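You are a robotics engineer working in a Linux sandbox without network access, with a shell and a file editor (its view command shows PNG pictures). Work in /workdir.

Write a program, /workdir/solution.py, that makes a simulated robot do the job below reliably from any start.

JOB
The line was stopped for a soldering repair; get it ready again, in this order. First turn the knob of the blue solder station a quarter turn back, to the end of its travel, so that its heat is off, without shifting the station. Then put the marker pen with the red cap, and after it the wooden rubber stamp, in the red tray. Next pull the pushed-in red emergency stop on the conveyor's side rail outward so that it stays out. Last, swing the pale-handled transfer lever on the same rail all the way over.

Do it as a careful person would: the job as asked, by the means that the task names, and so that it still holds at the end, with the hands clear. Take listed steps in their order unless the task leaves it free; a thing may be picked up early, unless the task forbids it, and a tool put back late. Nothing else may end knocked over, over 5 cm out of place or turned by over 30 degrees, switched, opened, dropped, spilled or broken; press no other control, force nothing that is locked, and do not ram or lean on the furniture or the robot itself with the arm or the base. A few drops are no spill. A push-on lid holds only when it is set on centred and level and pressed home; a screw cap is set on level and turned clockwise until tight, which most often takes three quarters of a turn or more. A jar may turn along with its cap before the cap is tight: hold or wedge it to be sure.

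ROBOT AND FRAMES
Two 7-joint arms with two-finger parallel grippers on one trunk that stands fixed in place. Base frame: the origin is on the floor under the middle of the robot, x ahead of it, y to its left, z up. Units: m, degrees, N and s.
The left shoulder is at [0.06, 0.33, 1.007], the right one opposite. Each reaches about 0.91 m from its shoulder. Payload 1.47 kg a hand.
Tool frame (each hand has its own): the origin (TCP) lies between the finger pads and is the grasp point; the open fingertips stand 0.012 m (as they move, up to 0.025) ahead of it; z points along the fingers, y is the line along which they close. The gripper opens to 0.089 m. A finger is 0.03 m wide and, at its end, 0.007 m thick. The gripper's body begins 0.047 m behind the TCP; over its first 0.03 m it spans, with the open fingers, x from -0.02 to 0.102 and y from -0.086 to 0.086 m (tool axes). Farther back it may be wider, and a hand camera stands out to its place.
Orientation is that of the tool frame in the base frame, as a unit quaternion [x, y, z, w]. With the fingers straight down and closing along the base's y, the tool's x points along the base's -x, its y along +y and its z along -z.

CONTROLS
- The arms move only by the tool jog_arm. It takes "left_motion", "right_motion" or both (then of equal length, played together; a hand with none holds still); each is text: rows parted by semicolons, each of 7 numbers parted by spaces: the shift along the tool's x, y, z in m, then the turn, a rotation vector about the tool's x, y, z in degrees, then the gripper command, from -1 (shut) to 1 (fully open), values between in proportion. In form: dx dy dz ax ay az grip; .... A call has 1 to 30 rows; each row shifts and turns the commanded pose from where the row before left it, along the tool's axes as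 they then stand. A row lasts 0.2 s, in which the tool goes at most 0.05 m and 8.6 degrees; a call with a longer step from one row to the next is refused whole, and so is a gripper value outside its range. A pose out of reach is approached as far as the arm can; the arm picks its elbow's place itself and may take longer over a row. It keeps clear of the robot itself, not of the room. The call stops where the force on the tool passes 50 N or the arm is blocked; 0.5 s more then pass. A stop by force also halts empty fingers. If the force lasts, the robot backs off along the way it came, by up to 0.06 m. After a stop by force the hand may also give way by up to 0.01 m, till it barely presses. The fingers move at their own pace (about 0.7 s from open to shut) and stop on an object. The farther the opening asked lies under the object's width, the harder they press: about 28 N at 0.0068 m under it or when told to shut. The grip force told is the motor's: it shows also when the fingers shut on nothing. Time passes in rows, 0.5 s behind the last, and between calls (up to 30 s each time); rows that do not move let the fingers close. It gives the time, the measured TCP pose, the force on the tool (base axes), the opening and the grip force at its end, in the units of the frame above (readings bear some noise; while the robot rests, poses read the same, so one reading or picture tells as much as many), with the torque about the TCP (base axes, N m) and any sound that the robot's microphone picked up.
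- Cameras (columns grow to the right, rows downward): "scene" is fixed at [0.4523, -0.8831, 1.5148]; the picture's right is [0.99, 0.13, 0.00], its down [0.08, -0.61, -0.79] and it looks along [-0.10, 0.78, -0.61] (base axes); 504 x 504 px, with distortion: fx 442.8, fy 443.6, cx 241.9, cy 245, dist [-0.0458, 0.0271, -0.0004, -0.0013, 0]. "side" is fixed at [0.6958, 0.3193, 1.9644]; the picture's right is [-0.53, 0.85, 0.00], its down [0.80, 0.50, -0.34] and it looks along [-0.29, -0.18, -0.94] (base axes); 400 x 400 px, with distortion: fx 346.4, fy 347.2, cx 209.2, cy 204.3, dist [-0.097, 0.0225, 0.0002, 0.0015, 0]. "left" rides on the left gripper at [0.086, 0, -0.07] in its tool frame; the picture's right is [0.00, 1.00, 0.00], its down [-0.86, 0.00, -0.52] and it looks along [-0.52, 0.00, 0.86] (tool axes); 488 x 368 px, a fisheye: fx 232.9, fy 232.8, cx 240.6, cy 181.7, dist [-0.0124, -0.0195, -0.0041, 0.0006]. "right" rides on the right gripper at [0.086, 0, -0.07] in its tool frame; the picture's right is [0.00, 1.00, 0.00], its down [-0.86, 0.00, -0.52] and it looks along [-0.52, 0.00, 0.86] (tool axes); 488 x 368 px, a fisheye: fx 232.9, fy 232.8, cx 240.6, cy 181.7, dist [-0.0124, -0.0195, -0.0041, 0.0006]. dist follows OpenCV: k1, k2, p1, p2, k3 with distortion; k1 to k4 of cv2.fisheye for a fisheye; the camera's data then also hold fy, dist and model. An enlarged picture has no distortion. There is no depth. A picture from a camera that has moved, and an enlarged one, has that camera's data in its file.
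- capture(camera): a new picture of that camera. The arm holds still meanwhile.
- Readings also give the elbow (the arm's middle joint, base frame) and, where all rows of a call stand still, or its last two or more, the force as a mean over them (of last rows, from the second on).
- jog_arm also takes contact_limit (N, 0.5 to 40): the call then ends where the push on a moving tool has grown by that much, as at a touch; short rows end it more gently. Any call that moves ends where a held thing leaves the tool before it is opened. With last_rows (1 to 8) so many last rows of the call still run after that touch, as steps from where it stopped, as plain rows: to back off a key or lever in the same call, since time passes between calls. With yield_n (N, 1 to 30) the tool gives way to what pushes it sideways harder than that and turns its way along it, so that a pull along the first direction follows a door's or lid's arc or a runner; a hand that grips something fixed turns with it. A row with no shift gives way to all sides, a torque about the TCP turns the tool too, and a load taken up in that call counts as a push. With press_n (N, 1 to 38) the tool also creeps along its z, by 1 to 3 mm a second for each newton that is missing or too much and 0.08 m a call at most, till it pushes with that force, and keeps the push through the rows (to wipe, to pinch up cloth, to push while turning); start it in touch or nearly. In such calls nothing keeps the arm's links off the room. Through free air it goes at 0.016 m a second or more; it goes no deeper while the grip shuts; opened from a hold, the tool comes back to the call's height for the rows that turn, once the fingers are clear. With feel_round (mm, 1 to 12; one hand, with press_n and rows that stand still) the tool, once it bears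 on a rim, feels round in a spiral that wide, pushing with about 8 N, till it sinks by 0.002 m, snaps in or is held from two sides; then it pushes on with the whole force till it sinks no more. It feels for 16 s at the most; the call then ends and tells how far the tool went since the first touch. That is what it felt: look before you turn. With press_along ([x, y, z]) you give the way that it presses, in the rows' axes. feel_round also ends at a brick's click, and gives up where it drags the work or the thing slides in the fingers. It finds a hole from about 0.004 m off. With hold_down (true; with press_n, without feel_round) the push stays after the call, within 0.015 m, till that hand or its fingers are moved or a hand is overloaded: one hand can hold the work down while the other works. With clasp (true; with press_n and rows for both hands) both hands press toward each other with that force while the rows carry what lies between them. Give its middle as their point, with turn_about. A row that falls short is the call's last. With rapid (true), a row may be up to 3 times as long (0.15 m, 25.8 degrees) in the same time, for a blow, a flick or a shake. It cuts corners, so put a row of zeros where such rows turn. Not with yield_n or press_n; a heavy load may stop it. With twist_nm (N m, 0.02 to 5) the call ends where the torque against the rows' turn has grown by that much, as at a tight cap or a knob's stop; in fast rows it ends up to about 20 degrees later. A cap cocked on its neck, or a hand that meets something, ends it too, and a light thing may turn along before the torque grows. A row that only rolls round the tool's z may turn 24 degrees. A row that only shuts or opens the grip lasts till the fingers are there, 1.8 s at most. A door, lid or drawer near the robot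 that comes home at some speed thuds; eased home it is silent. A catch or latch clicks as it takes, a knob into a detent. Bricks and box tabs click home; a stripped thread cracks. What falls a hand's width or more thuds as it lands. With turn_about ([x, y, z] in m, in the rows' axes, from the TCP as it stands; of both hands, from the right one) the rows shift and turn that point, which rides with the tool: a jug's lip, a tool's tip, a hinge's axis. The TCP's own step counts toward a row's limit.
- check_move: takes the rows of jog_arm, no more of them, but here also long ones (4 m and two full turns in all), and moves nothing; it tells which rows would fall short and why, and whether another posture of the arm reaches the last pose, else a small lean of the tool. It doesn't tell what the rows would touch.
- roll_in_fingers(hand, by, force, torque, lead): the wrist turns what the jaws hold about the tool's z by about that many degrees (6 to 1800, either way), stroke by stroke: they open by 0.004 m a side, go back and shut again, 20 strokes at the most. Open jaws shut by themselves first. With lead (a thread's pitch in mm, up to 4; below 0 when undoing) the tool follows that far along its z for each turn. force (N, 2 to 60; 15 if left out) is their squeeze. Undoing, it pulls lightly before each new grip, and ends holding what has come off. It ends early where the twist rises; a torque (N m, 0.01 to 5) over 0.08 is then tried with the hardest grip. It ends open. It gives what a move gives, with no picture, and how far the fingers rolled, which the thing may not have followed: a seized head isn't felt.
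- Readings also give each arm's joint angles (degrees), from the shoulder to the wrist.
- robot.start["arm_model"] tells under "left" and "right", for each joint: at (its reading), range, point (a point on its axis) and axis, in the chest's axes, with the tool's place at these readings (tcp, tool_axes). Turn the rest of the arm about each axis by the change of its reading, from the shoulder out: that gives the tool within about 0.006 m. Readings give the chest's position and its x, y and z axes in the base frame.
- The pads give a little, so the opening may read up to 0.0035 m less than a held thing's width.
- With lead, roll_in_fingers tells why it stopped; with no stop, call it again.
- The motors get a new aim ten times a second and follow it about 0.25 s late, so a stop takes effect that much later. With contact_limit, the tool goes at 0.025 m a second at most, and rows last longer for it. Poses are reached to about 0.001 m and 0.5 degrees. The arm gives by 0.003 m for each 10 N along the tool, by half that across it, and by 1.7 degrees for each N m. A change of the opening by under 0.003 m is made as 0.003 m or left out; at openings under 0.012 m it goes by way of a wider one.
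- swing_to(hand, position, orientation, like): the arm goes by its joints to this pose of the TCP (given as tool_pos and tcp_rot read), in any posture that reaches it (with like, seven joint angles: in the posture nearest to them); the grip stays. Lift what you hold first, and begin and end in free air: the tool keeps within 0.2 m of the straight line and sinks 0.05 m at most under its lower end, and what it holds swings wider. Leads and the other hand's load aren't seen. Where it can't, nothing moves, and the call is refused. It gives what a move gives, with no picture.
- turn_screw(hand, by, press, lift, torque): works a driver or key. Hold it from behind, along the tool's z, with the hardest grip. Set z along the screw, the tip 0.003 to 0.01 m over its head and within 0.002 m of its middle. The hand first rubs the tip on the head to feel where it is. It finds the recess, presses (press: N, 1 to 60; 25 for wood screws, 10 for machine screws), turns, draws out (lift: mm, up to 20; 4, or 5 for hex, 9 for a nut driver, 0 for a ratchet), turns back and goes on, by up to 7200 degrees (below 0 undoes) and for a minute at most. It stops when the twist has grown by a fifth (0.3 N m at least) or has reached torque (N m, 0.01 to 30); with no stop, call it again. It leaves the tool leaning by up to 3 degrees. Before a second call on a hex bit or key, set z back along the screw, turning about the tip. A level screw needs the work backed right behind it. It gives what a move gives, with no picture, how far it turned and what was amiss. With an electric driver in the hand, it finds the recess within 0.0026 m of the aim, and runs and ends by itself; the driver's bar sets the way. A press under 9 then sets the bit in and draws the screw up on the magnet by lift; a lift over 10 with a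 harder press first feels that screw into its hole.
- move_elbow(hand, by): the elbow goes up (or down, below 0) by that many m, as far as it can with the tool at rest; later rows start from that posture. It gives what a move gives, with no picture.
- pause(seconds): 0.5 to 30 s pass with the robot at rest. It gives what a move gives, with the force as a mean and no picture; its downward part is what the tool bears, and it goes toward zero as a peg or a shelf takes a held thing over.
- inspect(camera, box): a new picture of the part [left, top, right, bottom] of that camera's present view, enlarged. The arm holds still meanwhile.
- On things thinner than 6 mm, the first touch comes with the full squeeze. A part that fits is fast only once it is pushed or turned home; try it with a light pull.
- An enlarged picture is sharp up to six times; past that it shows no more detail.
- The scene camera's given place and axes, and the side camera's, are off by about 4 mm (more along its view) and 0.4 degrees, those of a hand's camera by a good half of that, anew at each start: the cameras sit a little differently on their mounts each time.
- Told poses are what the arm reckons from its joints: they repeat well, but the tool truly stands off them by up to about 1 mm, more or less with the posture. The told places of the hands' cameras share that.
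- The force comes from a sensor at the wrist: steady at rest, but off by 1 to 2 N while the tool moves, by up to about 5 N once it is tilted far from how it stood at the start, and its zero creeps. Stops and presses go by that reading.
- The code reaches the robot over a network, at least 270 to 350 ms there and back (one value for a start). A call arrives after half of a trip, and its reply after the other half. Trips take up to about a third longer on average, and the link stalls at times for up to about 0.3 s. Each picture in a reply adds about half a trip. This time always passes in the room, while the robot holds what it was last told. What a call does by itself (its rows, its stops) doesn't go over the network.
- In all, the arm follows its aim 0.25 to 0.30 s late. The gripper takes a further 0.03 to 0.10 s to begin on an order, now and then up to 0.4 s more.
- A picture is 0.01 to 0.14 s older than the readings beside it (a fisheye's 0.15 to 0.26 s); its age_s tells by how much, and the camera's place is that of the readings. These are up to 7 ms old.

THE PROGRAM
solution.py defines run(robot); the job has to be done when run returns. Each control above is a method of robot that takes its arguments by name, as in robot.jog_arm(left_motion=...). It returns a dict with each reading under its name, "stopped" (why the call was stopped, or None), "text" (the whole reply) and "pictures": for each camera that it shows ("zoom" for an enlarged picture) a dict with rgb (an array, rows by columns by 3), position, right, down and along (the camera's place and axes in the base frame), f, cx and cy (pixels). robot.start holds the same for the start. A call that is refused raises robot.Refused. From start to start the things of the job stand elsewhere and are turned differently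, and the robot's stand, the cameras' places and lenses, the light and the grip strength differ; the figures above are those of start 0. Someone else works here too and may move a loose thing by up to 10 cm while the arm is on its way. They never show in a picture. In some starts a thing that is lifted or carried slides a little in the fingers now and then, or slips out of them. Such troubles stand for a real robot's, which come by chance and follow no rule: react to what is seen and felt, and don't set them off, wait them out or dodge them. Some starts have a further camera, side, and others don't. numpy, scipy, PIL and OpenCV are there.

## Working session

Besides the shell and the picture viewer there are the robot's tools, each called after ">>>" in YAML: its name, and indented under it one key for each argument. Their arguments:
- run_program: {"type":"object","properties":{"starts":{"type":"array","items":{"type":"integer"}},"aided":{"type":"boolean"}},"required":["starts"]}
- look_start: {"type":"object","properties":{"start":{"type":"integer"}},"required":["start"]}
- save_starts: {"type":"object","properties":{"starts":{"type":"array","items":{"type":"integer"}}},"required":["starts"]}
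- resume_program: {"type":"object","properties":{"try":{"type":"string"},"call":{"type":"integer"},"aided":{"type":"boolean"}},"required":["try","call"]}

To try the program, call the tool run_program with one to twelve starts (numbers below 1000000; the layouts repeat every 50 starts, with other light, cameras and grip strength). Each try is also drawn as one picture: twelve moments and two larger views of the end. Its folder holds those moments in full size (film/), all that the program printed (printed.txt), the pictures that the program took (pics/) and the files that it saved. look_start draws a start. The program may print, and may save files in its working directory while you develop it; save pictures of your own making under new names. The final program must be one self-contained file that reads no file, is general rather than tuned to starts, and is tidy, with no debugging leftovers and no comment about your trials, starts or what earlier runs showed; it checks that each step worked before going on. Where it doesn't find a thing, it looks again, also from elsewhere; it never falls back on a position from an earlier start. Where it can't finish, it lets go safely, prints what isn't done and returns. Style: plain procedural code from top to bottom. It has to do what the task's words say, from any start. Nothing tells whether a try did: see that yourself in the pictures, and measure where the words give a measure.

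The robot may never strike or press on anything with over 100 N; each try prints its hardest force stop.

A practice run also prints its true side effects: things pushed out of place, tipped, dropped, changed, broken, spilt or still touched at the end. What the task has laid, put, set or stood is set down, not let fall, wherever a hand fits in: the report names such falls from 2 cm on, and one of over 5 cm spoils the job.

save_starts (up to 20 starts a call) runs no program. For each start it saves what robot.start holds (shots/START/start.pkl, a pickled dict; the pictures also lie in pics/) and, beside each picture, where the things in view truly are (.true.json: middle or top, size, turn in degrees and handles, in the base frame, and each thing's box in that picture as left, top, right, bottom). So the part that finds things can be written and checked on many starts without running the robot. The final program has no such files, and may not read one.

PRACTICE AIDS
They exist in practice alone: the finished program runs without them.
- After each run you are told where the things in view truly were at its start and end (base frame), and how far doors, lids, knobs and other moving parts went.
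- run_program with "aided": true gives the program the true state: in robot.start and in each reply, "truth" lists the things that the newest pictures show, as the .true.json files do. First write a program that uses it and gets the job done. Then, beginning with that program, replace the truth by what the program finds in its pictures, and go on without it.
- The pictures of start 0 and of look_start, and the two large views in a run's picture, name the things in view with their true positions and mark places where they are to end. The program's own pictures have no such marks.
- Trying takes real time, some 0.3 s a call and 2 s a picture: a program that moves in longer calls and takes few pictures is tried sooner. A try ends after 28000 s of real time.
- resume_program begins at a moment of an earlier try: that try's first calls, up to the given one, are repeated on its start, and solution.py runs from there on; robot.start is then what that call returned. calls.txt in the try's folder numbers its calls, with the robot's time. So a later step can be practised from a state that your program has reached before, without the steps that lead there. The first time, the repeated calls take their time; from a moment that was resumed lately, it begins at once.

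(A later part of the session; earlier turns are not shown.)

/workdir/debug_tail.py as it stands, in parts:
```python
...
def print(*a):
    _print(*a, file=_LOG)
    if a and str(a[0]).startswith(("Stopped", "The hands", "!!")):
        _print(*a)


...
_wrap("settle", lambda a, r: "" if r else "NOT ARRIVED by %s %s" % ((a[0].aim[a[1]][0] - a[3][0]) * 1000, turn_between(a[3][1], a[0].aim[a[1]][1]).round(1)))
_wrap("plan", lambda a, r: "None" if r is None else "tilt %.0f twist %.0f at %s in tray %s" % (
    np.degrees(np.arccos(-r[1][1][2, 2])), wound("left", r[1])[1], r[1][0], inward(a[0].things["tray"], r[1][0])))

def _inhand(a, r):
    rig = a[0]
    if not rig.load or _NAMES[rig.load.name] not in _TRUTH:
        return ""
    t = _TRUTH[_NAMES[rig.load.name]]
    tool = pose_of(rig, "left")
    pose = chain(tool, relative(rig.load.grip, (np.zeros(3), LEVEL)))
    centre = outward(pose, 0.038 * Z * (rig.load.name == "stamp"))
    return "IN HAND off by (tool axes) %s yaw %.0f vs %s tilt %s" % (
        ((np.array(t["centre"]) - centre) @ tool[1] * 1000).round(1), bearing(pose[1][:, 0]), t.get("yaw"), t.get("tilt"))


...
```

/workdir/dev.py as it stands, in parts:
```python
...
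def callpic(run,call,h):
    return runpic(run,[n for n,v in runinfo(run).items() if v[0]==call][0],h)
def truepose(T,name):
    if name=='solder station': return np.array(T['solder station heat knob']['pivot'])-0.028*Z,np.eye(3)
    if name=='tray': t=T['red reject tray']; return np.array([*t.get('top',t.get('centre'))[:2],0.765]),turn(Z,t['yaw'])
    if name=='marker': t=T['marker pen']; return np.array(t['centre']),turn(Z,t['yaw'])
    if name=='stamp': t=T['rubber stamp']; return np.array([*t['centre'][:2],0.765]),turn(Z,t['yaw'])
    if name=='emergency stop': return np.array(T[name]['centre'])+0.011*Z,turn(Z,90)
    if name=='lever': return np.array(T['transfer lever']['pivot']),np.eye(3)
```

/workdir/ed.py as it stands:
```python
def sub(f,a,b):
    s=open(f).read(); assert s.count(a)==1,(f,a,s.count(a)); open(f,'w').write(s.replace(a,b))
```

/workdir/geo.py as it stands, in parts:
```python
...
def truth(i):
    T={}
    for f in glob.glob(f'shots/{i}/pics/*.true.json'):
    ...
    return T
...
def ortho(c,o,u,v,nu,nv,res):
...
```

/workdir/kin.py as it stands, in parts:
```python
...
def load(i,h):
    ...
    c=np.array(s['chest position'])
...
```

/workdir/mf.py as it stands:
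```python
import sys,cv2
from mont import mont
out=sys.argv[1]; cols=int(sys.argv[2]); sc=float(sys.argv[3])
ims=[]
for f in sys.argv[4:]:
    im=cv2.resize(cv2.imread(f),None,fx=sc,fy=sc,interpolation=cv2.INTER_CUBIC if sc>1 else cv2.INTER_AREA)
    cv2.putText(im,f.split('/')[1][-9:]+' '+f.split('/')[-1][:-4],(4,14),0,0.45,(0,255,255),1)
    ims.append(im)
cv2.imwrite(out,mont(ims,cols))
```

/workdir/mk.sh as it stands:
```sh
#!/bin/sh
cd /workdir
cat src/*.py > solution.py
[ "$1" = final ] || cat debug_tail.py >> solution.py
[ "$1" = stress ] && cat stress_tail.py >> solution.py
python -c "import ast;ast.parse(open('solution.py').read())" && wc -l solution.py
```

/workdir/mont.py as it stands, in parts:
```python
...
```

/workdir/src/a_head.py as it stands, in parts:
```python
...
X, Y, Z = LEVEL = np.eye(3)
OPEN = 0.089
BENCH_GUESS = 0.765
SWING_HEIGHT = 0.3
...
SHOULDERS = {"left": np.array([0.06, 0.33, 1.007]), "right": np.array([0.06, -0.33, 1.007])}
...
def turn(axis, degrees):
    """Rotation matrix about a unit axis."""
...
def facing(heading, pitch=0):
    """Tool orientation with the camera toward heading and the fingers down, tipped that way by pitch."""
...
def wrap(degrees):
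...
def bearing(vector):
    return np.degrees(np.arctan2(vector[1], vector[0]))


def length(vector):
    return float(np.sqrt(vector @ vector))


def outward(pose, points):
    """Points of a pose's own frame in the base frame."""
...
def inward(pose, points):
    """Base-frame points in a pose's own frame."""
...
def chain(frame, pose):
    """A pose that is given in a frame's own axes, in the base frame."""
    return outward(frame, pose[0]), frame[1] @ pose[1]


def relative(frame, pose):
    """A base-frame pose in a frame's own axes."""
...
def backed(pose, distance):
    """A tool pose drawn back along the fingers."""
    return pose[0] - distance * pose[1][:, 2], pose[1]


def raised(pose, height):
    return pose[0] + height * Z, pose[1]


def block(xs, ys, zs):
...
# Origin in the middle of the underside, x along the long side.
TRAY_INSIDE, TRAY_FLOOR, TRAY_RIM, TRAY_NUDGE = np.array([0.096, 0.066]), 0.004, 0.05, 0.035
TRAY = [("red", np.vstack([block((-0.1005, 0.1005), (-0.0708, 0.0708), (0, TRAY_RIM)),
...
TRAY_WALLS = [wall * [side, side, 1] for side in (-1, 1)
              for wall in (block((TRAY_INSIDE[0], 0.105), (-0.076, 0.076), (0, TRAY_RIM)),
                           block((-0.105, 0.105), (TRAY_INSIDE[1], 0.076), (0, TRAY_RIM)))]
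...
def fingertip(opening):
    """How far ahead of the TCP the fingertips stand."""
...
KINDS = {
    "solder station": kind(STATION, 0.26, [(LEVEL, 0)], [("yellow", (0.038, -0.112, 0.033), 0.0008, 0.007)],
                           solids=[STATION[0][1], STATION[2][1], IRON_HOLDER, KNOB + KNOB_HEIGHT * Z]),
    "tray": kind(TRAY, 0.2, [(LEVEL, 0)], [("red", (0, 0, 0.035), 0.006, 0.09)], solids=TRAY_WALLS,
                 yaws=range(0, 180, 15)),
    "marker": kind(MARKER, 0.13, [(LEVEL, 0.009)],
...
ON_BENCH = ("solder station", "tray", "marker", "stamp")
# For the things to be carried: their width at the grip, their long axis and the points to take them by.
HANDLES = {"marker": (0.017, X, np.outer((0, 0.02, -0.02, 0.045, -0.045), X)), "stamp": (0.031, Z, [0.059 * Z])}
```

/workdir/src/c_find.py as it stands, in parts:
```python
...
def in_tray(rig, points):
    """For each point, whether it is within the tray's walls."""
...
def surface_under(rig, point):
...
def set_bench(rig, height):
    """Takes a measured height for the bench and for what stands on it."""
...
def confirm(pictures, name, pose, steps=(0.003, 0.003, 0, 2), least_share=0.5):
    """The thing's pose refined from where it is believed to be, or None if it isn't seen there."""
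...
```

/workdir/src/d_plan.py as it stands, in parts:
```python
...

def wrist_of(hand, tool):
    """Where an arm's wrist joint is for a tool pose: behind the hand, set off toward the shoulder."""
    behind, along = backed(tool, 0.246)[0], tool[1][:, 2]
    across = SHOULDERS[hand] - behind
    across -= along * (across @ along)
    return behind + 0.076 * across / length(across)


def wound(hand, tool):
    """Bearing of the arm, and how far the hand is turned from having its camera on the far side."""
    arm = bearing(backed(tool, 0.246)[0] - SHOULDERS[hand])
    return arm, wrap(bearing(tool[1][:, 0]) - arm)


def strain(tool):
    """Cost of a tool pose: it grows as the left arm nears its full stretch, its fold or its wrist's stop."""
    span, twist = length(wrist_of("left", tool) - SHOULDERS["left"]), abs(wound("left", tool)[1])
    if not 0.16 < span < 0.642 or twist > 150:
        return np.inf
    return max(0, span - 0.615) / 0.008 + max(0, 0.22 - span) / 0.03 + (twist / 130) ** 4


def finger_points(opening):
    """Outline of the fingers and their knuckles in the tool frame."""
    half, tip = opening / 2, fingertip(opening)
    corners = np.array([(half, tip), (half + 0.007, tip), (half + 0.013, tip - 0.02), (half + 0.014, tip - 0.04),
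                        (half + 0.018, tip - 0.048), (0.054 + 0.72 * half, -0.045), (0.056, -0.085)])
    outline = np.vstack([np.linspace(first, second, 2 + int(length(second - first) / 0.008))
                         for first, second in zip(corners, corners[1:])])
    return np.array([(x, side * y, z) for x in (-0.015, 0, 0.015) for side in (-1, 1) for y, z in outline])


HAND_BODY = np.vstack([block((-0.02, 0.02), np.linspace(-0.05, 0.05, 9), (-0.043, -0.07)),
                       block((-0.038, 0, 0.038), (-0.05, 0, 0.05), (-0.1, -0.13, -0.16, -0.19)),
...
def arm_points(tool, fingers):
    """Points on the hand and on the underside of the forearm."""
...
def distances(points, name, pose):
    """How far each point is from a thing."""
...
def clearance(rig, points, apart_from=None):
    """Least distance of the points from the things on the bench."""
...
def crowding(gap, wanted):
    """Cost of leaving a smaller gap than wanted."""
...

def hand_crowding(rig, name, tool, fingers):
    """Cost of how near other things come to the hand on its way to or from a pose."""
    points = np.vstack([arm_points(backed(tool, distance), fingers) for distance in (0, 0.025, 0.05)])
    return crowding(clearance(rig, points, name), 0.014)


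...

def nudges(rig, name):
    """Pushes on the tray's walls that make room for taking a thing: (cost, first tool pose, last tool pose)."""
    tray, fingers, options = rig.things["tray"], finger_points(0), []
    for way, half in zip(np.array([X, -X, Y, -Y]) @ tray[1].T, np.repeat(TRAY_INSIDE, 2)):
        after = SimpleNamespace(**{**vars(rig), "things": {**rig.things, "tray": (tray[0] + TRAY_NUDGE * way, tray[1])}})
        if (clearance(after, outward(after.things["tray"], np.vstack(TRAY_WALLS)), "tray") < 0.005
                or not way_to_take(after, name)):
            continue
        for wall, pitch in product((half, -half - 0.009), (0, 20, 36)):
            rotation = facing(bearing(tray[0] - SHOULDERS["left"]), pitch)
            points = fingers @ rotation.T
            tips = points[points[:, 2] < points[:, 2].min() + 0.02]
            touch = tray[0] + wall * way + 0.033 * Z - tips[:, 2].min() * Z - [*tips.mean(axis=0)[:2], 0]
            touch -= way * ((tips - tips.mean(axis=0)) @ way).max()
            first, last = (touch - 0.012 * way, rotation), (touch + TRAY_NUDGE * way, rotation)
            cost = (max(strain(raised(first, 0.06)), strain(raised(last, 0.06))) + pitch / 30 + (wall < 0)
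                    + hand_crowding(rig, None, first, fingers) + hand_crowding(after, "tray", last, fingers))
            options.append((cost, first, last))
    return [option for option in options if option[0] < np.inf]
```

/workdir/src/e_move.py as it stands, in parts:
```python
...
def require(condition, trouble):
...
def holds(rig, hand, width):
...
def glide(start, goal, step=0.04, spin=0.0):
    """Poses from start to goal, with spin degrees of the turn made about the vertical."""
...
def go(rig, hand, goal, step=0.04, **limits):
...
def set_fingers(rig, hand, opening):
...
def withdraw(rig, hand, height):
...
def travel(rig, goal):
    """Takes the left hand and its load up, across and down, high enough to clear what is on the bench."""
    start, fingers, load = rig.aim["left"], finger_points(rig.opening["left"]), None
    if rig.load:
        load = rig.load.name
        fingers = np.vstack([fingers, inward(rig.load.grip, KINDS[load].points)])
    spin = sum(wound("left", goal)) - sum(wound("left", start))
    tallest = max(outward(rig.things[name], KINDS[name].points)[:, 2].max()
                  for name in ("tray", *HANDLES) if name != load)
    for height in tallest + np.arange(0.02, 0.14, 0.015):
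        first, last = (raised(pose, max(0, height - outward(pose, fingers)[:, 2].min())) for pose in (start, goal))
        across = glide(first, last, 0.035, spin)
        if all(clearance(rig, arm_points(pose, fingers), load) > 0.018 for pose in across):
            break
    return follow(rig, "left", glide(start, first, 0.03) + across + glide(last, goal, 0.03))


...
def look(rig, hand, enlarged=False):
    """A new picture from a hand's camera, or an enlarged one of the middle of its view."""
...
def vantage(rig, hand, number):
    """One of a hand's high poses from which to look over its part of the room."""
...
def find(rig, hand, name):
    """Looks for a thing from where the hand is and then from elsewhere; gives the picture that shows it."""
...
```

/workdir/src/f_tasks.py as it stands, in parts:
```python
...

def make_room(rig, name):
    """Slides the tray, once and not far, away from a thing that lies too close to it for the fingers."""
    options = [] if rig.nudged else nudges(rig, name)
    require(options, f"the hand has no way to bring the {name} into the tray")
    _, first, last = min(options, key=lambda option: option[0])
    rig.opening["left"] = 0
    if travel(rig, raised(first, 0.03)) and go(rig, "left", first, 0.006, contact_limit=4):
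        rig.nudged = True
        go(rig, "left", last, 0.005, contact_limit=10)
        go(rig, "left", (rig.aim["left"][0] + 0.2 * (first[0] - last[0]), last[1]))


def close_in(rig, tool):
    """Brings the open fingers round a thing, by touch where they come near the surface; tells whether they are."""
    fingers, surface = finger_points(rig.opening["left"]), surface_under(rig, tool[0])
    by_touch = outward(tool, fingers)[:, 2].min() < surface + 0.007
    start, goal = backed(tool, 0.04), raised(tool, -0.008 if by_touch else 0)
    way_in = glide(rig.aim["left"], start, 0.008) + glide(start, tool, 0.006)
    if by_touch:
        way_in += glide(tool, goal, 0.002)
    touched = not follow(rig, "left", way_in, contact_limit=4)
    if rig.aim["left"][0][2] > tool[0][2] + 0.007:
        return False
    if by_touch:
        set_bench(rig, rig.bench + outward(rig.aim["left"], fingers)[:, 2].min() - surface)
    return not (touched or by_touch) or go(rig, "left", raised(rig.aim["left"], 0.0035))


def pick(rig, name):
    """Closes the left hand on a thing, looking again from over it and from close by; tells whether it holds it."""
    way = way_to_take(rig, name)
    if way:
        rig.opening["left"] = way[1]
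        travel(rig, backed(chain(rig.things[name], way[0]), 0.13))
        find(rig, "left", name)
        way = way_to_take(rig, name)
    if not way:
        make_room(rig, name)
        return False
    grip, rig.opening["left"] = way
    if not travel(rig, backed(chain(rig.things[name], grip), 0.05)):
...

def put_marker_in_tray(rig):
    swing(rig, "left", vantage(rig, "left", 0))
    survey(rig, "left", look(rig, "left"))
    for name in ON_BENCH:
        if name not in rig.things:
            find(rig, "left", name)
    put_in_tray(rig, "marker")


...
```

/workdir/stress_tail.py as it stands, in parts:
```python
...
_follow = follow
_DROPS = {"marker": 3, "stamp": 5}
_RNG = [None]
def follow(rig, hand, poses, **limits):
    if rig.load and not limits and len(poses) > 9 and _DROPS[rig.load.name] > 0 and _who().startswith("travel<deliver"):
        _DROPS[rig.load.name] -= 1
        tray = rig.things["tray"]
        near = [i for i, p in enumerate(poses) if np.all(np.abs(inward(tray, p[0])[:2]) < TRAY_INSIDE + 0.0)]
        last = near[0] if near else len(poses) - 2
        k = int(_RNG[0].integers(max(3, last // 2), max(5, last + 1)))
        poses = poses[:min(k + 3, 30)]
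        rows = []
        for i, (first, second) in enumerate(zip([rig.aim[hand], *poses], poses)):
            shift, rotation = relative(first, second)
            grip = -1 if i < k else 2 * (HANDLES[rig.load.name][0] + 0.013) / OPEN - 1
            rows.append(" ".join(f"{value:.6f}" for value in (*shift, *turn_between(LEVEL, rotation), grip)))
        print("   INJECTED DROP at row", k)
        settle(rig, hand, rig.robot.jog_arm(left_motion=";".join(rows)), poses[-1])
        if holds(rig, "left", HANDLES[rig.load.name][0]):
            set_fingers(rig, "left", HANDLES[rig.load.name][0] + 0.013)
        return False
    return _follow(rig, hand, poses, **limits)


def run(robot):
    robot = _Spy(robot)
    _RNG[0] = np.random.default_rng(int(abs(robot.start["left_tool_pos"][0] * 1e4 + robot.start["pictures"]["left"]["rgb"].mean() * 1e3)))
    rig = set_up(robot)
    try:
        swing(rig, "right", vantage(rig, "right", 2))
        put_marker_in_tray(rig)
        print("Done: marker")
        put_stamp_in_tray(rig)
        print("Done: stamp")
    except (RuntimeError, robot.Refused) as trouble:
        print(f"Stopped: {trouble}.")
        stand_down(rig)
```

```bash
cd /workdir && python - <<'E'
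from ed import sub
s=open('src/a_head.py').read()
i=s.index('# For the things to be carried')
s=s[:i]+'''# Where the things to be carried can be taken: (cost, point, line along which the fingers close, width).
HANDLES = {
    "marker": [(abs(along) / 0.015, along * X, Y, 0.017) for along in (0, 0.02, -0.02, 0.045, -0.045)],
    "stamp": [*[(0, 0.059 * Z, turn(Z, yaw) @ X, 0.031) for yaw in range(0, 180, 30)],
              (2, 0.011 * Z, X, 0.06), (2, 0.011 * Z, Y, 0.03), (2.5, 0.038 * Z, Z, 0.076),
              (3, 0.01 * Z + 0.026 * X, Z, 0.02), (3, 0.01 * Z - 0.026 * X, Z, 0.02)],
}
'''
open('src/a_head.py','w').write(s)
sub('src/a_head.py','np.arctan2(vector[1], vector[0])','np.arctan2(vector[..., 1], vector[..., 0])')
sub('src/a_head.py','return float(np.sqrt(vector @ vector))','return np.sqrt(np.sum(vector * vector, axis=-1))')
sub('src/a_head.py','return pose[0] - distance * pose[1][:, 2], pose[1]','return pose[0] - distance * pose[1][..., 2], pose[1]')
sub('src/a_head.py','return outward(frame, pose[0]), frame[1] @ pose[1]','return frame[0] + frame[1] @ pose[0], frame[1] @ pose[1]')
sub('src/a_head.py','return pose[0] + height * Z, pose[1]','return pose[0] + np.multiply.outer(height, Z), pose[1]')
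s=open('src/d_plan.py').read()
a=s.index('def wrist_of'); b=s.index('def finger_points')
s=s[:a]+'''def wrist_of(hand, tool):
    """Where an arm's wrist joint is for a tool pose: behind the hand, set off toward the shoulder."""
    behind, along = backed(tool, 0.246)[0], tool[1][..., 2]
    across = np.cross(along, np.cross(SHOULDERS[hand] - behind, along))
    return behind + 0.076 * across / length(across)[..., None]


def wound(hand, tool):
    """Bearing of the arm, and how far the hand is turned from having its camera on the far side."""
    arm = bearing(backed(tool, 0.246)[0] - SHOULDERS[hand])
    return arm, wrap(bearing(tool[1][..., 0]) - arm)


def strain(tool):
    """Cost of a tool pose, or of many: it grows as the left arm nears its full stretch, its fold or its
    wrist's stop."""
    span, twist = length(wrist_of("left", tool) - SHOULDERS["left"]), abs(wound("left", tool)[1])
    cost = np.maximum(0, span - 0.615) / 0.008 + np.maximum(0, 0.22 - span) / 0.03 + (twist / 130) ** 4
    return np.where((0.16 < span) & (span < 0.642) & (twist < 150) & (tool[1][..., 2, 2] < -0.6), cost, np.inf)


'''+s[b:]
sub_=lambda s,a,b:(s.replace(a,b) if s.count(a)==1 else 1/0)
s=sub_(s,'block((-0.02, 0.02), np.linspace(-0.05, 0.05, 9), (-0.043, -0.07))','block((-0.02, 0, 0.02), np.linspace(-0.05, 0.05, 9), (-0.043, -0.07))')
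a=s.index('def hand_crowding'); b=s.index('def nudges')
s=s[:a]+'''def way_in(tool, opening):
    """Points that the hand and forearm pass through on the last stretch to a pose, or on the first from it."""
    fingers = finger_points(opening)
    return np.vstack([arm_points(backed(tool, distance), fingers) for distance in (0, 0.025, 0.05)])


def grips(rig, name):
    """Ways of taking a thing where it lies, each with its cost, the tool's pose in the thing's frame,
    the thing's width there and the opening to come with."""
    pose, present, options = rig.things[name], wound("left", rig.aim["left"])[1], []
    for (cost, point, closing, width), side in product(HANDLES[name], (1, -1)):
        middle, closing = outward(pose, point), side * pose[1] @ closing
        if abs(closing[2]) > 0.3:
            continue
        upright = facing(bearing(closing) + 90) @ turn(X, -np.degrees(np.arcsin(closing[2])))
        for pitch in (0, 10, -10, 20, -20, 28, -28, 36):
            rotation = upright @ turn(Y, pitch)
            sunk = surface_under(rig, middle) + 0.0015 - middle[2] - (finger_points(width) @ rotation[2]).min()
            tool = backed((middle, rotation), max(0.005, sunk / -rotation[2, 2]))
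            effort = (cost + max(strain(tool), strain(backed(tool, 0.13))) + max(pitch / 30, -pitch / 12)
                      + abs(wound("left", tool)[1] - present) / 150)
            for opening, risk in ((min(OPEN, width + 0.024), 0), (width + 0.012, 3)) if effort < np.inf else ():
                points = way_in(tool, opening)
                total = effort + risk + crowding(clearance(rig, points, name), 0.014)
                if total < np.inf and distances(points, name, pose).min() > 0.002:
                    options.append(SimpleNamespace(cost=total, pose=relative(pose, tool), width=width, opening=opening))
                    break
    return options


def leanings(name, rotation):
    """Turns in a thing's own axes with which it may be set down, since it settles by itself: (cost, turn).
    What lies may be rolled about its long axis, and a lying stamp may have its handle raised."""
    axis = X if name == "marker" else Z
    hinge = np.cross(axis, rotation[2])
    if length(hinge) < 0.5:
        return [(0, LEVEL)]
    rolls = [((roll / 22) ** 2, turn(axis, roll)) for roll in (0, 10, -10, 20, -20, 30, -30)]
    tilts = [(tilt / 60, turn(hinge / length(hinge), tilt)) for tilt in (15, 30, 45, 60, 75)]
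    return rolls if name == "marker" else rolls + tilts


def berths(rig, name):
    """Places for a thing in the tray, on its floor or else on what lies there: costs, origins and orientations."""
    tray, pose, points = rig.things["tray"], rig.things[name], KINDS[name].points
    square = bearing(tray[1][:, 0]) - bearing(pose[1][:, 0])
    floor = outward(tray, block(np.linspace(-0.06, 0.06, 13), np.linspace(-0.036, 0.036, 9), [0.01]))
    to_walls = distances(floor, "tray", tray)
    leans = [(cost, lean, (points @ pose[1][2]).min() - (points @ lean.T @ pose[1][2]).min())
             for cost, lean in leanings(name, pose[1])]
    options = []
    for yaw in (0, 20, 40, 140, 160, 180, 200, 220, 320, 340) if name == "marker" else range(0, 360, 30):
        rotation = turn(Z, square + yaw) @ pose[1]
        turned = points @ rotation.T
        anchor = np.array([*(turned.min(axis=0) + turned.max(axis=0))[:2] / 2, turned[:, 2].min() - TRAY_FLOOR])
        for place in block((-0.05, -0.03, -0.015, 0, 0.015, 0.03, 0.05), np.linspace(-0.036, 0.036, 7), (0, 0.022)):
            origin = outward(tray, place) - anchor
            if not in_tray(rig, origin + turned).all():
                continue
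            cost = crowding(clearance(rig, origin + turned, name), 0.028) + (place[1] / 0.045) ** 4 + place[2] / 0.003
            if name == "marker":
                room = np.minimum(to_walls, distances(floor, name, (origin, rotation))).max()
                cost += crowding(room - 0.018, 0.034)
            options += [(cost + extra, origin + rise * Z, rotation @ lean) for extra, lean, rise in leans]
    return [np.array(column) for column in zip(*options)]


def plan(rig, name, options):
    """The best of the grips on a thing, with the tool pose that sets it in the tray; None if there is none."""
    berth_costs, *places = berths(rig, name)
    best, least = None, np.inf
    for grip in sorted(options, key=lambda option: option.cost):
        tools, opening = chain(places, grip.pose), grip.width + RELEASE
        lowest = tools[0][:, 2] + (tools[1][:, 2] @ finger_points(opening).T).min(axis=1)
        drops = np.maximum(0, rig.bench + TRAY_FLOOR + 0.0005 - lowest)
        tools, taken = raised(tools, drops), wound("left", chain(rig.things[name], grip.pose))[1]
        costs = (grip.cost + berth_costs + strain(raised(tools, 0.09)) + np.where(drops < 0.018, drops / 0.008, np.inf)
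                 + abs(wound("left", tools)[1] - taken) / 250)
        for index in np.argsort(costs):
            if costs[index] >= least:
                break
            tool = tools[0][index], tools[1][index]
            cost = costs[index] + crowding(clearance(rig, way_in(tool, opening), name), 0.014)
            if cost < least:
                best, least = (grip, tool), cost
    return best


'''
open('src/d_plan.py','w').write(s.rstrip()+'\n')
sub('src/a_head.py','OPEN = 0.089\n','OPEN, RELEASE = 0.089, 0.013\n')
E
cat > p3.py <<'E'
# planner check for dropped things; half of them lie close by the tray
from dev import *
import sys,collections
from multiprocessing import Pool
seed=int(sys.argv[1]); N=int(sys.argv[2]); which=sys.argv[3:] or list(HANDLES)
def layout(i):
    rng=np.random.default_rng(seed*100+i); out=[]
    T=geo.truth(i); rig=SimpleNamespace(bench=0.765,things={n:truepose(T,n) for n in ON_BENCH},load=None,opening={'left':0.03})
    rig.aim={'left':vantage(rig,'left',0)}
    for name in HANDLES:
        home=rig.things[name]; grip,tool=plan(rig,name,grips(rig,name))
        for k in range(N if name in which else 0):
            while True:
                p=home[0]+rng.uniform(0,1)*(tool[0]-home[0])+turn(Z,rng.uniform(0,360))@X*rng.uniform(0,0.13)
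                rest,lift=KINDS[name].rests[rng.integers(len(KINDS[name].rests))]
                pose=(np.array([*p[:2],0.765+lift]),turn(Z,rng.uniform(0,360))@rest)
                pts=outward(pose,KINDS[name].points); gap=clearance(rig,pts,name)
                if p[0]>rig.things['solder station'][0][0]-0.09 and p[1]>-0.07 and gap>0.0005 and not in_tray(rig,pts).any() and (k%2 or gap<0.015): break
            rig.things[name]=pose; t=time.time()
            g=grips(rig,name); r=plan(rig,name,g); res='nogrip' if not g else 'noberth' if not r else 'w%.0f%s'%(r[0].width*1000,' narrow' if r[0].opening<min(OPEN,r[0].width+0.024)-1e-4 else '')
            if r:
                new=chain(r[1],relative(r[0].pose,(np.zeros(3),LEVEL))); fall=outward(new,KINDS[name].points)[:,2].min()-0.769
                if fall>0.02: res+=' on top'
            elif 'shoves' in globals(): res+=' shove' if shoves(rig,name) else ' STUCK'
            out.append((i,name,res,k%2,time.time()-t,dict(rig.things),gap))
        rig.things[name]=chain(tool,relative(grip.pose,(np.zeros(3),LEVEL)))
    return out
if __name__=='__main__':
    with Pool(2) as p: R=sum(p.map(layout,range(20),chunksize=1),[])
    for i,name,res,k,t,things,gap in R:
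        pose=things[name]
        if res.startswith('no') and 'shove' not in res: print(i,name,res,'gap %.3f r %.2f tray r %.2f up'%(gap,length((pose[0]-SHOULDERS['left'])[:2]),length((things['tray'][0]-SHOULDERS['left'])[:2])),pose[1][2].round(1),'%.1fs'%t)
    for name in which:
        for k in (1,0): print(name,'any' if k else 'close',sorted(collections.Counter(r[2] for r in R if r[1]==name and r[3]==k).items()))
    print('time',np.percentile([r[4] for r in R],[50,90,100]).round(1)); pickle.dump(R,open('bad.pkl','wb'))
E
export OMP_NUM_THREADS=1 OPENBLAS_NUM_THREADS=1; time python p3.py 1 10
```

```text
1 marker nogrip gap 0.001 r 0.65 tray r 0.73 up [0. 0. 1.] 0.2s
5 stamp nogrip gap 0.010 r 0.66 tray r 0.65 up [ 1.   0.  -0.2] 0.2s
6 stamp nogrip gap 0.003 r 0.82 tray r 0.77 up [-1.   0.  -0.2] 0.2s
6 stamp nogrip gap 0.008 r 0.74 tray r 0.77 up [0. 1. 0.] 0.2s
6 stamp nogrip gap 0.002 r 0.86 tray r 0.77 up [0. 0. 1.] 0.2s
8 stamp nogrip gap 0.007 r 0.72 tray r 0.62 up [-1.   0.  -0.2] 0.2s
10 marker nogrip gap 0.001 r 0.54 tray r 0.57 up [0. 0. 1.] 0.2s
10 stamp nogrip gap 0.001 r 0.69 tray r 0.57 up [ 0. -1.  0.] 0.3s
11 marker nogrip gap 0.010 r 0.57 tray r 0.66 up [0. 0. 1.] 0.2s
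11 marker nogrip gap 0.001 r 0.59 tray r 0.66 up [0. 0. 1.] 0.2s
12 marker nogrip gap 0.011 r 0.68 tray r 0.77 up [0. 0. 1.] 0.2s
12 stamp nogrip gap 0.011 r 0.80 tray r 0.77 up [ 1.   0.  -0.2] 0.2s
13 stamp nogrip gap 0.001 r 0.80 tray r 0.67 up [0. 1. 0.] 0.2s
15 marker nogrip gap 0.005 r 0.65 tray r 0.69 up [0. 0. 1.] 0.2s
15 stamp nogrip gap 0.004 r 0.80 tray r 0.69 up [ 1.   0.  -0.2] 0.2s
15 stamp nogrip gap 0.003 r 0.80 tray r 0.69 up [-1.   0.  -0.2] 0.2s
16 marker nogrip gap 0.003 r 0.40 tray r 0.78 up [0. 0. 1.] 0.2s
17 marker nogrip gap 0.007 r 0.72 tray r 0.77 up [0. 0. 1.] 0.2s
18 stamp nogrip gap 0.001 r 0.47 tray r 0.68 up [0. 0. 1.] 0.4s
marker any [('nogrip', 4), ('w17', 95), ('w17 narrow', 1)]
marker close [('nogrip', 4), ('w17', 94), ('w17 narrow', 2)]
stamp any [('nogrip', 2), ('w30', 4), ('w31', 79), ('w76', 13), ('w76 on top', 2)]
stamp close [('nogrip', 9), ('w20 narrow', 3), ('w30', 9), ('w31', 52), ('w31 narrow', 1), ('w60', 1), ('w60 on top', 4), ('w76', 20), ('w76 on top', 1)]
time [0.3 0.5 0.9]
real	1m25.850s
user	2m44.238s
sys	0m0.125s
```

```bash
cd /workdir && ls runs/011_start3/film; python mf.py v/a.png 3 1.0 runs/011_start3/pics/086_left.png runs/011_start3/pics/088_left.png runs/011_start3/pics/078_left.png $(ls runs/011_start3/film/* | sed -n '10p;11p;9p')
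```

```text
00_0s.png
01_22s.png
02_37s.png
03_60s.png
04_79s.png
05_91s.png
06_115s.png
07_133s.png
08_159s.png
09_189s.png
10_210s.png
11_249s.png
```

View /workdir/v/a.png

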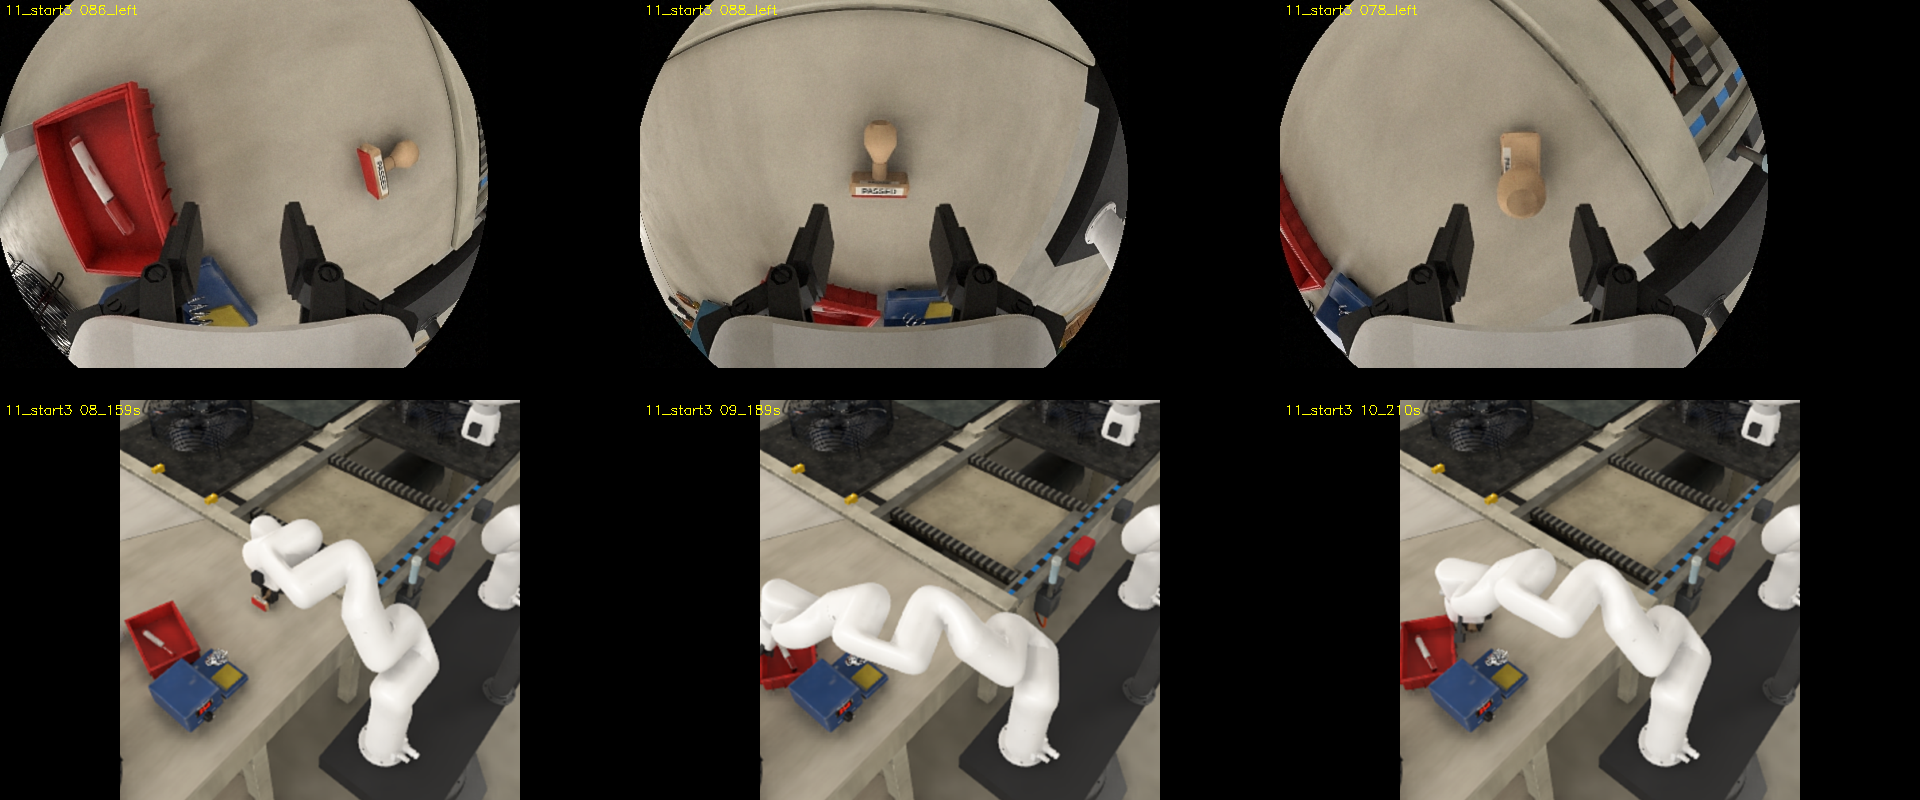

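```bash
cd /workdir && cat > q7.py <<'E'
from dev import *
ims=[]
for p in [callpic('011_start3',c,'left') for c in (80,87,77)]:
    ims.append(geo.ortho(p,(0.75,0.5,0.765),(0,-1,0),(-1,0,0),600,600,0.001))
cv2.imwrite('v/a.png',np.hstack(ims))
E
python q7.py
```

```text
(no output)
```

View /workdir/v/a.png

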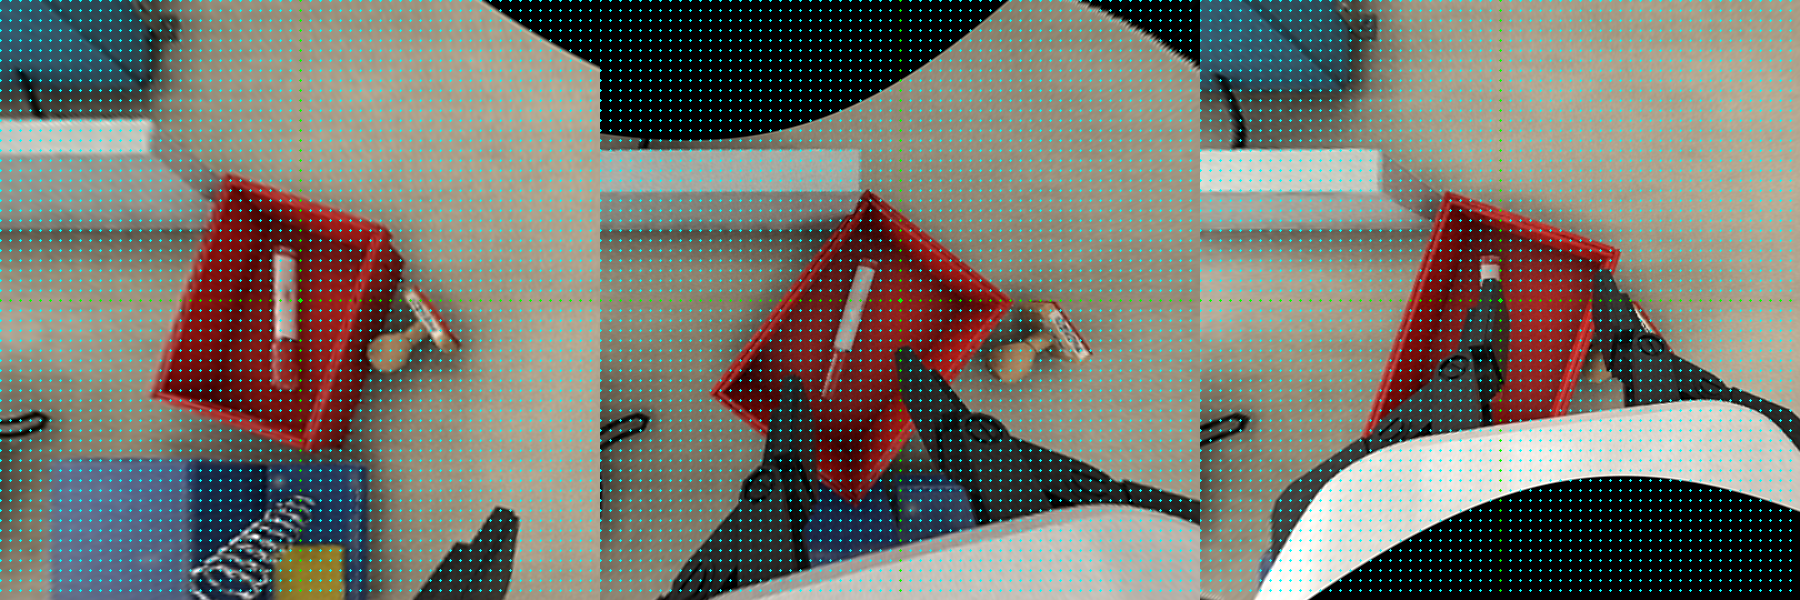

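```bash
cd /workdir && cat > q8.py <<'E'
from dev import *
for c,row,col in ((80,155,152),(87,191,259),(77,192,183)):
    e=callpic('011_start3',c,'left')['position']; xt=0.75+(300-row)/1000; yt=0.5+(300-col)/1000
    k=(0.82-e[0])/(xt-e[0]); print(e,'height',(e[2]-0.765)*(1-k),'y end',e[1]+k*(yt-e[1]))
for i in range(20):
    T=geo.truth(i); k=np.array(T['solder station heat knob']['pivot']); t=truepose(T,'tray')
    print(i,(t[0]-k+[0.439,0.578,0])[:2],T['red reject tray']['yaw'],end=' | ')
E
python q8.py
```

```text
[0.5592 0.1965 1.1689] height 0.09022523019894828 y end 0.5471535692300754
[0.7579 0.5726 1.0111] height 0.09496456931440087 y end 0.5531853959606702
[0.7576 0.4278 1.0135] height 0.09406788005251963 y end 0.5453719895882028
0 [0.757 0.316] 82.0 | 1 [0.709 0.165] -167.0 | 2 [0.853 0.243] -141.0 | 3 [0.716 0.492] -19.0 | 4 [0.729 0.22 ] -29.0 | 5 [0.718 0.143] 155.0 | 6 [0.855 0.24 ] -162.0 | 7 [0.667 0.213] -62.0 | 8 [0.732 0.466] 55.0 | 9 [0.668 0.227] -83.0 | 10 [0.623 0.293] -97.0 | 11 [0.722 0.376] 34.0 | 12 [0.876 0.348] 133.0 | 13 [0.779 0.428] 166.0 | 14 [0.75  0.325] -81.0 | 15 [0.723 0.249] 113.0 | 16 [0.829 0.257] 169.0 | 17 [0.824 0.299] 77.0 | 18 [0.735 0.39 ] 96.0 | 19 [0.795 0.311] 31.0 | 
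```

```bash
cd /workdir && python - <<'E'
from ed import sub
open('src/d_plan.py','a').write('''

def nudges(rig, name):
    """Pushes on the tray's walls that make room for taking a thing: (cost, first tool pose, last tool pose)."""
    tray, options = rig.things["tray"], []
    for way, half in zip(np.array([X, -X, Y, -Y]) @ tray[1].T, np.repeat(TRAY_INSIDE, 2)):
        after = SimpleNamespace(**vars(rig))
        after.things = {**rig.things, "tray": (tray[0] + TRAY_NUDGE * way, tray[1])}
        if (clearance(after, outward(after.things["tray"], np.vstack(TRAY_WALLS)), "tray") < 0.003
                or not plan(after, name, grips(after, name))):
            continue
        for wall, pitch in product((half, -half - 0.009), (0, 20, 36)):
            rotation = facing(bearing(tray[0] - SHOULDERS["left"]), pitch)
            points = finger_points(0) @ rotation.T
            tips = points[points[:, 2] < points[:, 2].min() + 0.02]
            touch = tray[0] + wall * way + 0.033 * Z - tips[:, 2].min() * Z - [*tips.mean(axis=0)[:2], 0]
            touch -= way * ((tips - tips.mean(axis=0)) @ way).max()
            first, last = (touch - 0.012 * way, rotation), (touch + TRAY_NUDGE * way, rotation)
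            cost = (max(strain(raised(first, 0.06)), strain(raised(last, 0.06))) + pitch / 30 + (wall < 0)
                    + crowding(clearance(rig, way_in(first, 0)), 0.014)
                    + crowding(clearance(after, way_in(last, 0), "tray"), 0.014))
            options.append((cost, first, last))
    return [option for option in options if option[0] < np.inf]
''')
sub('src/a_head.py','0.004, 0.05, 0.035','0.004, 0.05, 0.033')
s=open('src/f_tasks.py').read()
a=s.index('def make_room'); b=s.index('def put_marker_in_tray')
s=s[:a]+'''def make_room(rig, name):
    """Slides the tray, once and not far, away from a thing that lies too close to it for the fingers."""
    options = [] if rig.nudged else nudges(rig, name)
    require(options, f"the hand has no way to bring the {name} into the tray")
    _, first, last = min(options, key=lambda option: option[0])
    rig.opening["left"] = 0
    if travel(rig, raised(first, 0.03)) and go(rig, "left", first, 0.006, contact_limit=4):
        rig.nudged = True
        go(rig, "left", last, 0.005, contact_limit=10)
        go(rig, "left", (rig.aim["left"][0] + 0.25 * (first[0] - last[0]), last[1]))


def close_in(rig, tool, width):
    """Brings the open fingers round a thing, by touch where they come near the surface; tells whether they are."""
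    surface, advance = surface_under(rig, tool[0]), fingertip(width) - fingertip(rig.opening["left"])
    by_touch = outward(tool, finger_points(width))[:, 2].min() < surface + 0.004
    start, goal = backed(tool, 0.04), raised(tool, -0.005 - advance)
    path = glide(rig.aim["left"], start, 0.008) + glide(start, tool, 0.006)
    touched = not follow(rig, "left", path + (glide(tool, goal, 0.002) if by_touch else []), contact_limit=4)
    if rig.aim["left"][0][2] > tool[0][2] + 0.007:
        return False
    if by_touch:
        set_bench(rig, rig.bench + outward(rig.aim["left"], finger_points(rig.opening["left"]))[:, 2].min() - surface)
    return not (touched or by_touch) or go(rig, "left", raised(rig.aim["left"], advance + 0.002))


def pick(rig, name):
    """Closes the left hand on a thing, looking again from over it and from close by; tells whether it holds it."""
    choice = plan(rig, name, grips(rig, name))
    if choice:
        rig.opening["left"] = choice[0].opening
        travel(rig, backed(chain(rig.things[name], choice[0].pose), 0.13))
        find(rig, "left", name)
        choice = plan(rig, name, grips(rig, name))
    if not choice:
        make_room(rig, name)
        return False
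    grip = choice[0]
    rig.opening["left"] = grip.opening
    if not travel(rig, backed(chain(rig.things[name], grip.pose), 0.05)):
        return False
    pose = confirm([look(rig, "left")], name, rig.things[name])
    if pose is None:
        return False
    rig.things[name] = pose
    if not close_in(rig, chain(pose, grip.pose), grip.width):
        return False
    set_fingers(rig, "left", 0)
    if not holds(rig, "left", grip.width):
        set_fingers(rig, "left", grip.opening)
        return False
    rig.load = SimpleNamespace(name=name, pose=relative(rig.things[name], rig.aim["left"]), width=grip.width, cost=0)
    return True


def lower(rig, tool):
    """Lowers the load till it rests; tells whether that is no higher than the tool pose has it."""
    if go(rig, "left", raised(tool, 0.008), 0.006, contact_limit=3):
        fingers = outward(tool, finger_points(rig.load.width + RELEASE))
        room = fingers[:, 2].min() - surface_under(rig, tool[0])
        go(rig, "left", raised(tool, -min(0.025, room)), 0.002, contact_limit=3)
    return rig.aim["left"][0][2] - tool[0][2] < 0.012


def let_go(rig):
    rig.things[rig.load.name] = chain(rig.aim["left"], relative(rig.load.pose, (np.zeros(3), LEVEL)))
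    set_fingers(rig, "left", rig.load.width + RELEASE)
    rig.load = None


def put_back(rig):
    """Sets the load down where it was taken from."""
    tool = chain(rig.things[rig.load.name], rig.load.pose)
    if travel(rig, raised(tool, 0.04)):
        lower(rig, tool)


def deliver(rig, name):
    """Carries the load to the tray and lowers it onto the floor there, unless it slips out on the way.
    If it can't be set down there as it is held, it is put back."""
    for attempt in range(3):
        choice = plan(rig, name, [rig.load])
        if not choice:
            break
        tool = choice[1]
        arrived = travel(rig, raised(tool, TRAY_RIM + 0.016))
        if not holds(rig, "left", rig.load.width):
            return
        tray = confirm([look(rig, "left")], "tray", rig.things["tray"], least_share=0.3) if arrived else None
        if tray:
            tool, rig.things["tray"] = chain(tray, relative(rig.things["tray"], tool)), tray
        if arrived and (tray or attempt) and (lower(rig, tool) or not holds(rig, "left", rig.load.width)):
            return
        withdraw(rig, "left", 0.17)
        find(rig, "left", "tray")
    put_back(rig)


def put_in_tray(rig, name):
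    for _ in range(12):
        if pick(rig, name):
            deliver(rig, name)
            let_go(rig)
        withdraw(rig, "left", 0.15)
        find(rig, "left", name)
        if in_tray(rig, outward(rig.things[name], KINDS[name].points)).all():
            return
    raise RuntimeError(f"the {name} doesn't stay in the hand or in the tray")


'''+s[b:]
open('src/f_tasks.py','w').write(s)
sub('src/e_move.py','inward(rig.load.grip,','inward(rig.load.pose,')
sub('debug_tail.py','rig.load.grip','rig.load.pose')
sub('debug_tail.py','"tilt %.0f twist %.0f at %s in tray %s" % (\n','"w%.0f/%.0f tilt %.0f twist %.0f at %s in tray %s" % (r[0].width*1000, getattr(r[0],"opening",0)*1000,\n')
s=open('stress_tail.py').read().replace('HANDLES[rig.load.name][0]','rig.load.width'); open('stress_tail.py','w').write(s)
sub('p3.py',"elif 'shoves' in globals(): res+=' shove' if shoves(rig,name) else ' STUCK'","else: res+=' shove' if nudges(rig,name) else ' STUCK'")
E
export OMP_NUM_THREADS=1 OPENBLAS_NUM_THREADS=1; time python p3.py 2 12; ./mk.sh stress
```

```text
0 marker nogrip STUCK gap 0.012 r 0.48 tray r 0.75 up [0. 0. 1.] 1.1s
3 marker nogrip STUCK gap 0.004 r 0.50 tray r 0.68 up [0. 0. 1.] 0.6s
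6 stamp nogrip STUCK gap 0.011 r 0.74 tray r 0.77 up [-1.   0.  -0.2] 0.9s
13 marker nogrip STUCK gap 0.008 r 0.43 tray r 0.67 up [0. 0. 1.] 1.1s
16 marker nogrip STUCK gap 0.010 r 0.47 tray r 0.78 up [0. 0. 1.] 1.1s
17 marker nogrip STUCK gap 0.006 r 0.86 tray r 0.77 up [0. 0. 1.] 0.8s
17 stamp nogrip STUCK gap 0.001 r 0.88 tray r 0.77 up [ 1.   0.  -0.2] 0.8s
18 marker nogrip STUCK gap 0.007 r 0.50 tray r 0.68 up [0. 0. 1.] 1.4s
marker any [('w17', 120)]
marker close [('nogrip STUCK', 6), ('nogrip shove', 12), ('w17', 97), ('w17 narrow', 5)]
stamp any [('nogrip shove', 2), ('w20 narrow', 1), ('w30', 1), ('w31', 99), ('w60 on top', 2), ('w76', 15)]
stamp close [('nogrip STUCK', 2), ('nogrip shove', 8), ('w20 narrow', 3), ('w20 narrow on top', 1), ('w30', 7), ('w31', 78), ('w31 narrow', 2), ('w60', 1), ('w60 on top', 4), ('w76', 14)]
time [0.4 0.7 1.6]
1347 solution.py
real	1m55.056s
user	3m43.872s
sys	0m0.118s
```

```bash
cd /workdir && cp stress_tail.py stress_base.py && python - <<'E'
from ed import sub
sub('stress_tail.py','_DROPS = {"marker": 3, "stamp": 5}','_DROPS = {"marker": 0, "stamp": 3}')
sub('stress_tail.py','def run(robot):','''_grips = grips
_FAV = {}


def grips(rig, name):
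    options = _grips(rig, name)
    fav = _FAV.setdefault(_DROPS[name], _RNG[0].permutation([0.06, 0.03, 0.076, 0.02]).tolist())
    for o in options:
        if name == "stamp":
            o.cost += 4 * (fav.index(o.width) if o.width in fav else 3)
    return options


def run(robot):''')
E
./mk.sh stress
```

```text
1360 solution.py
```

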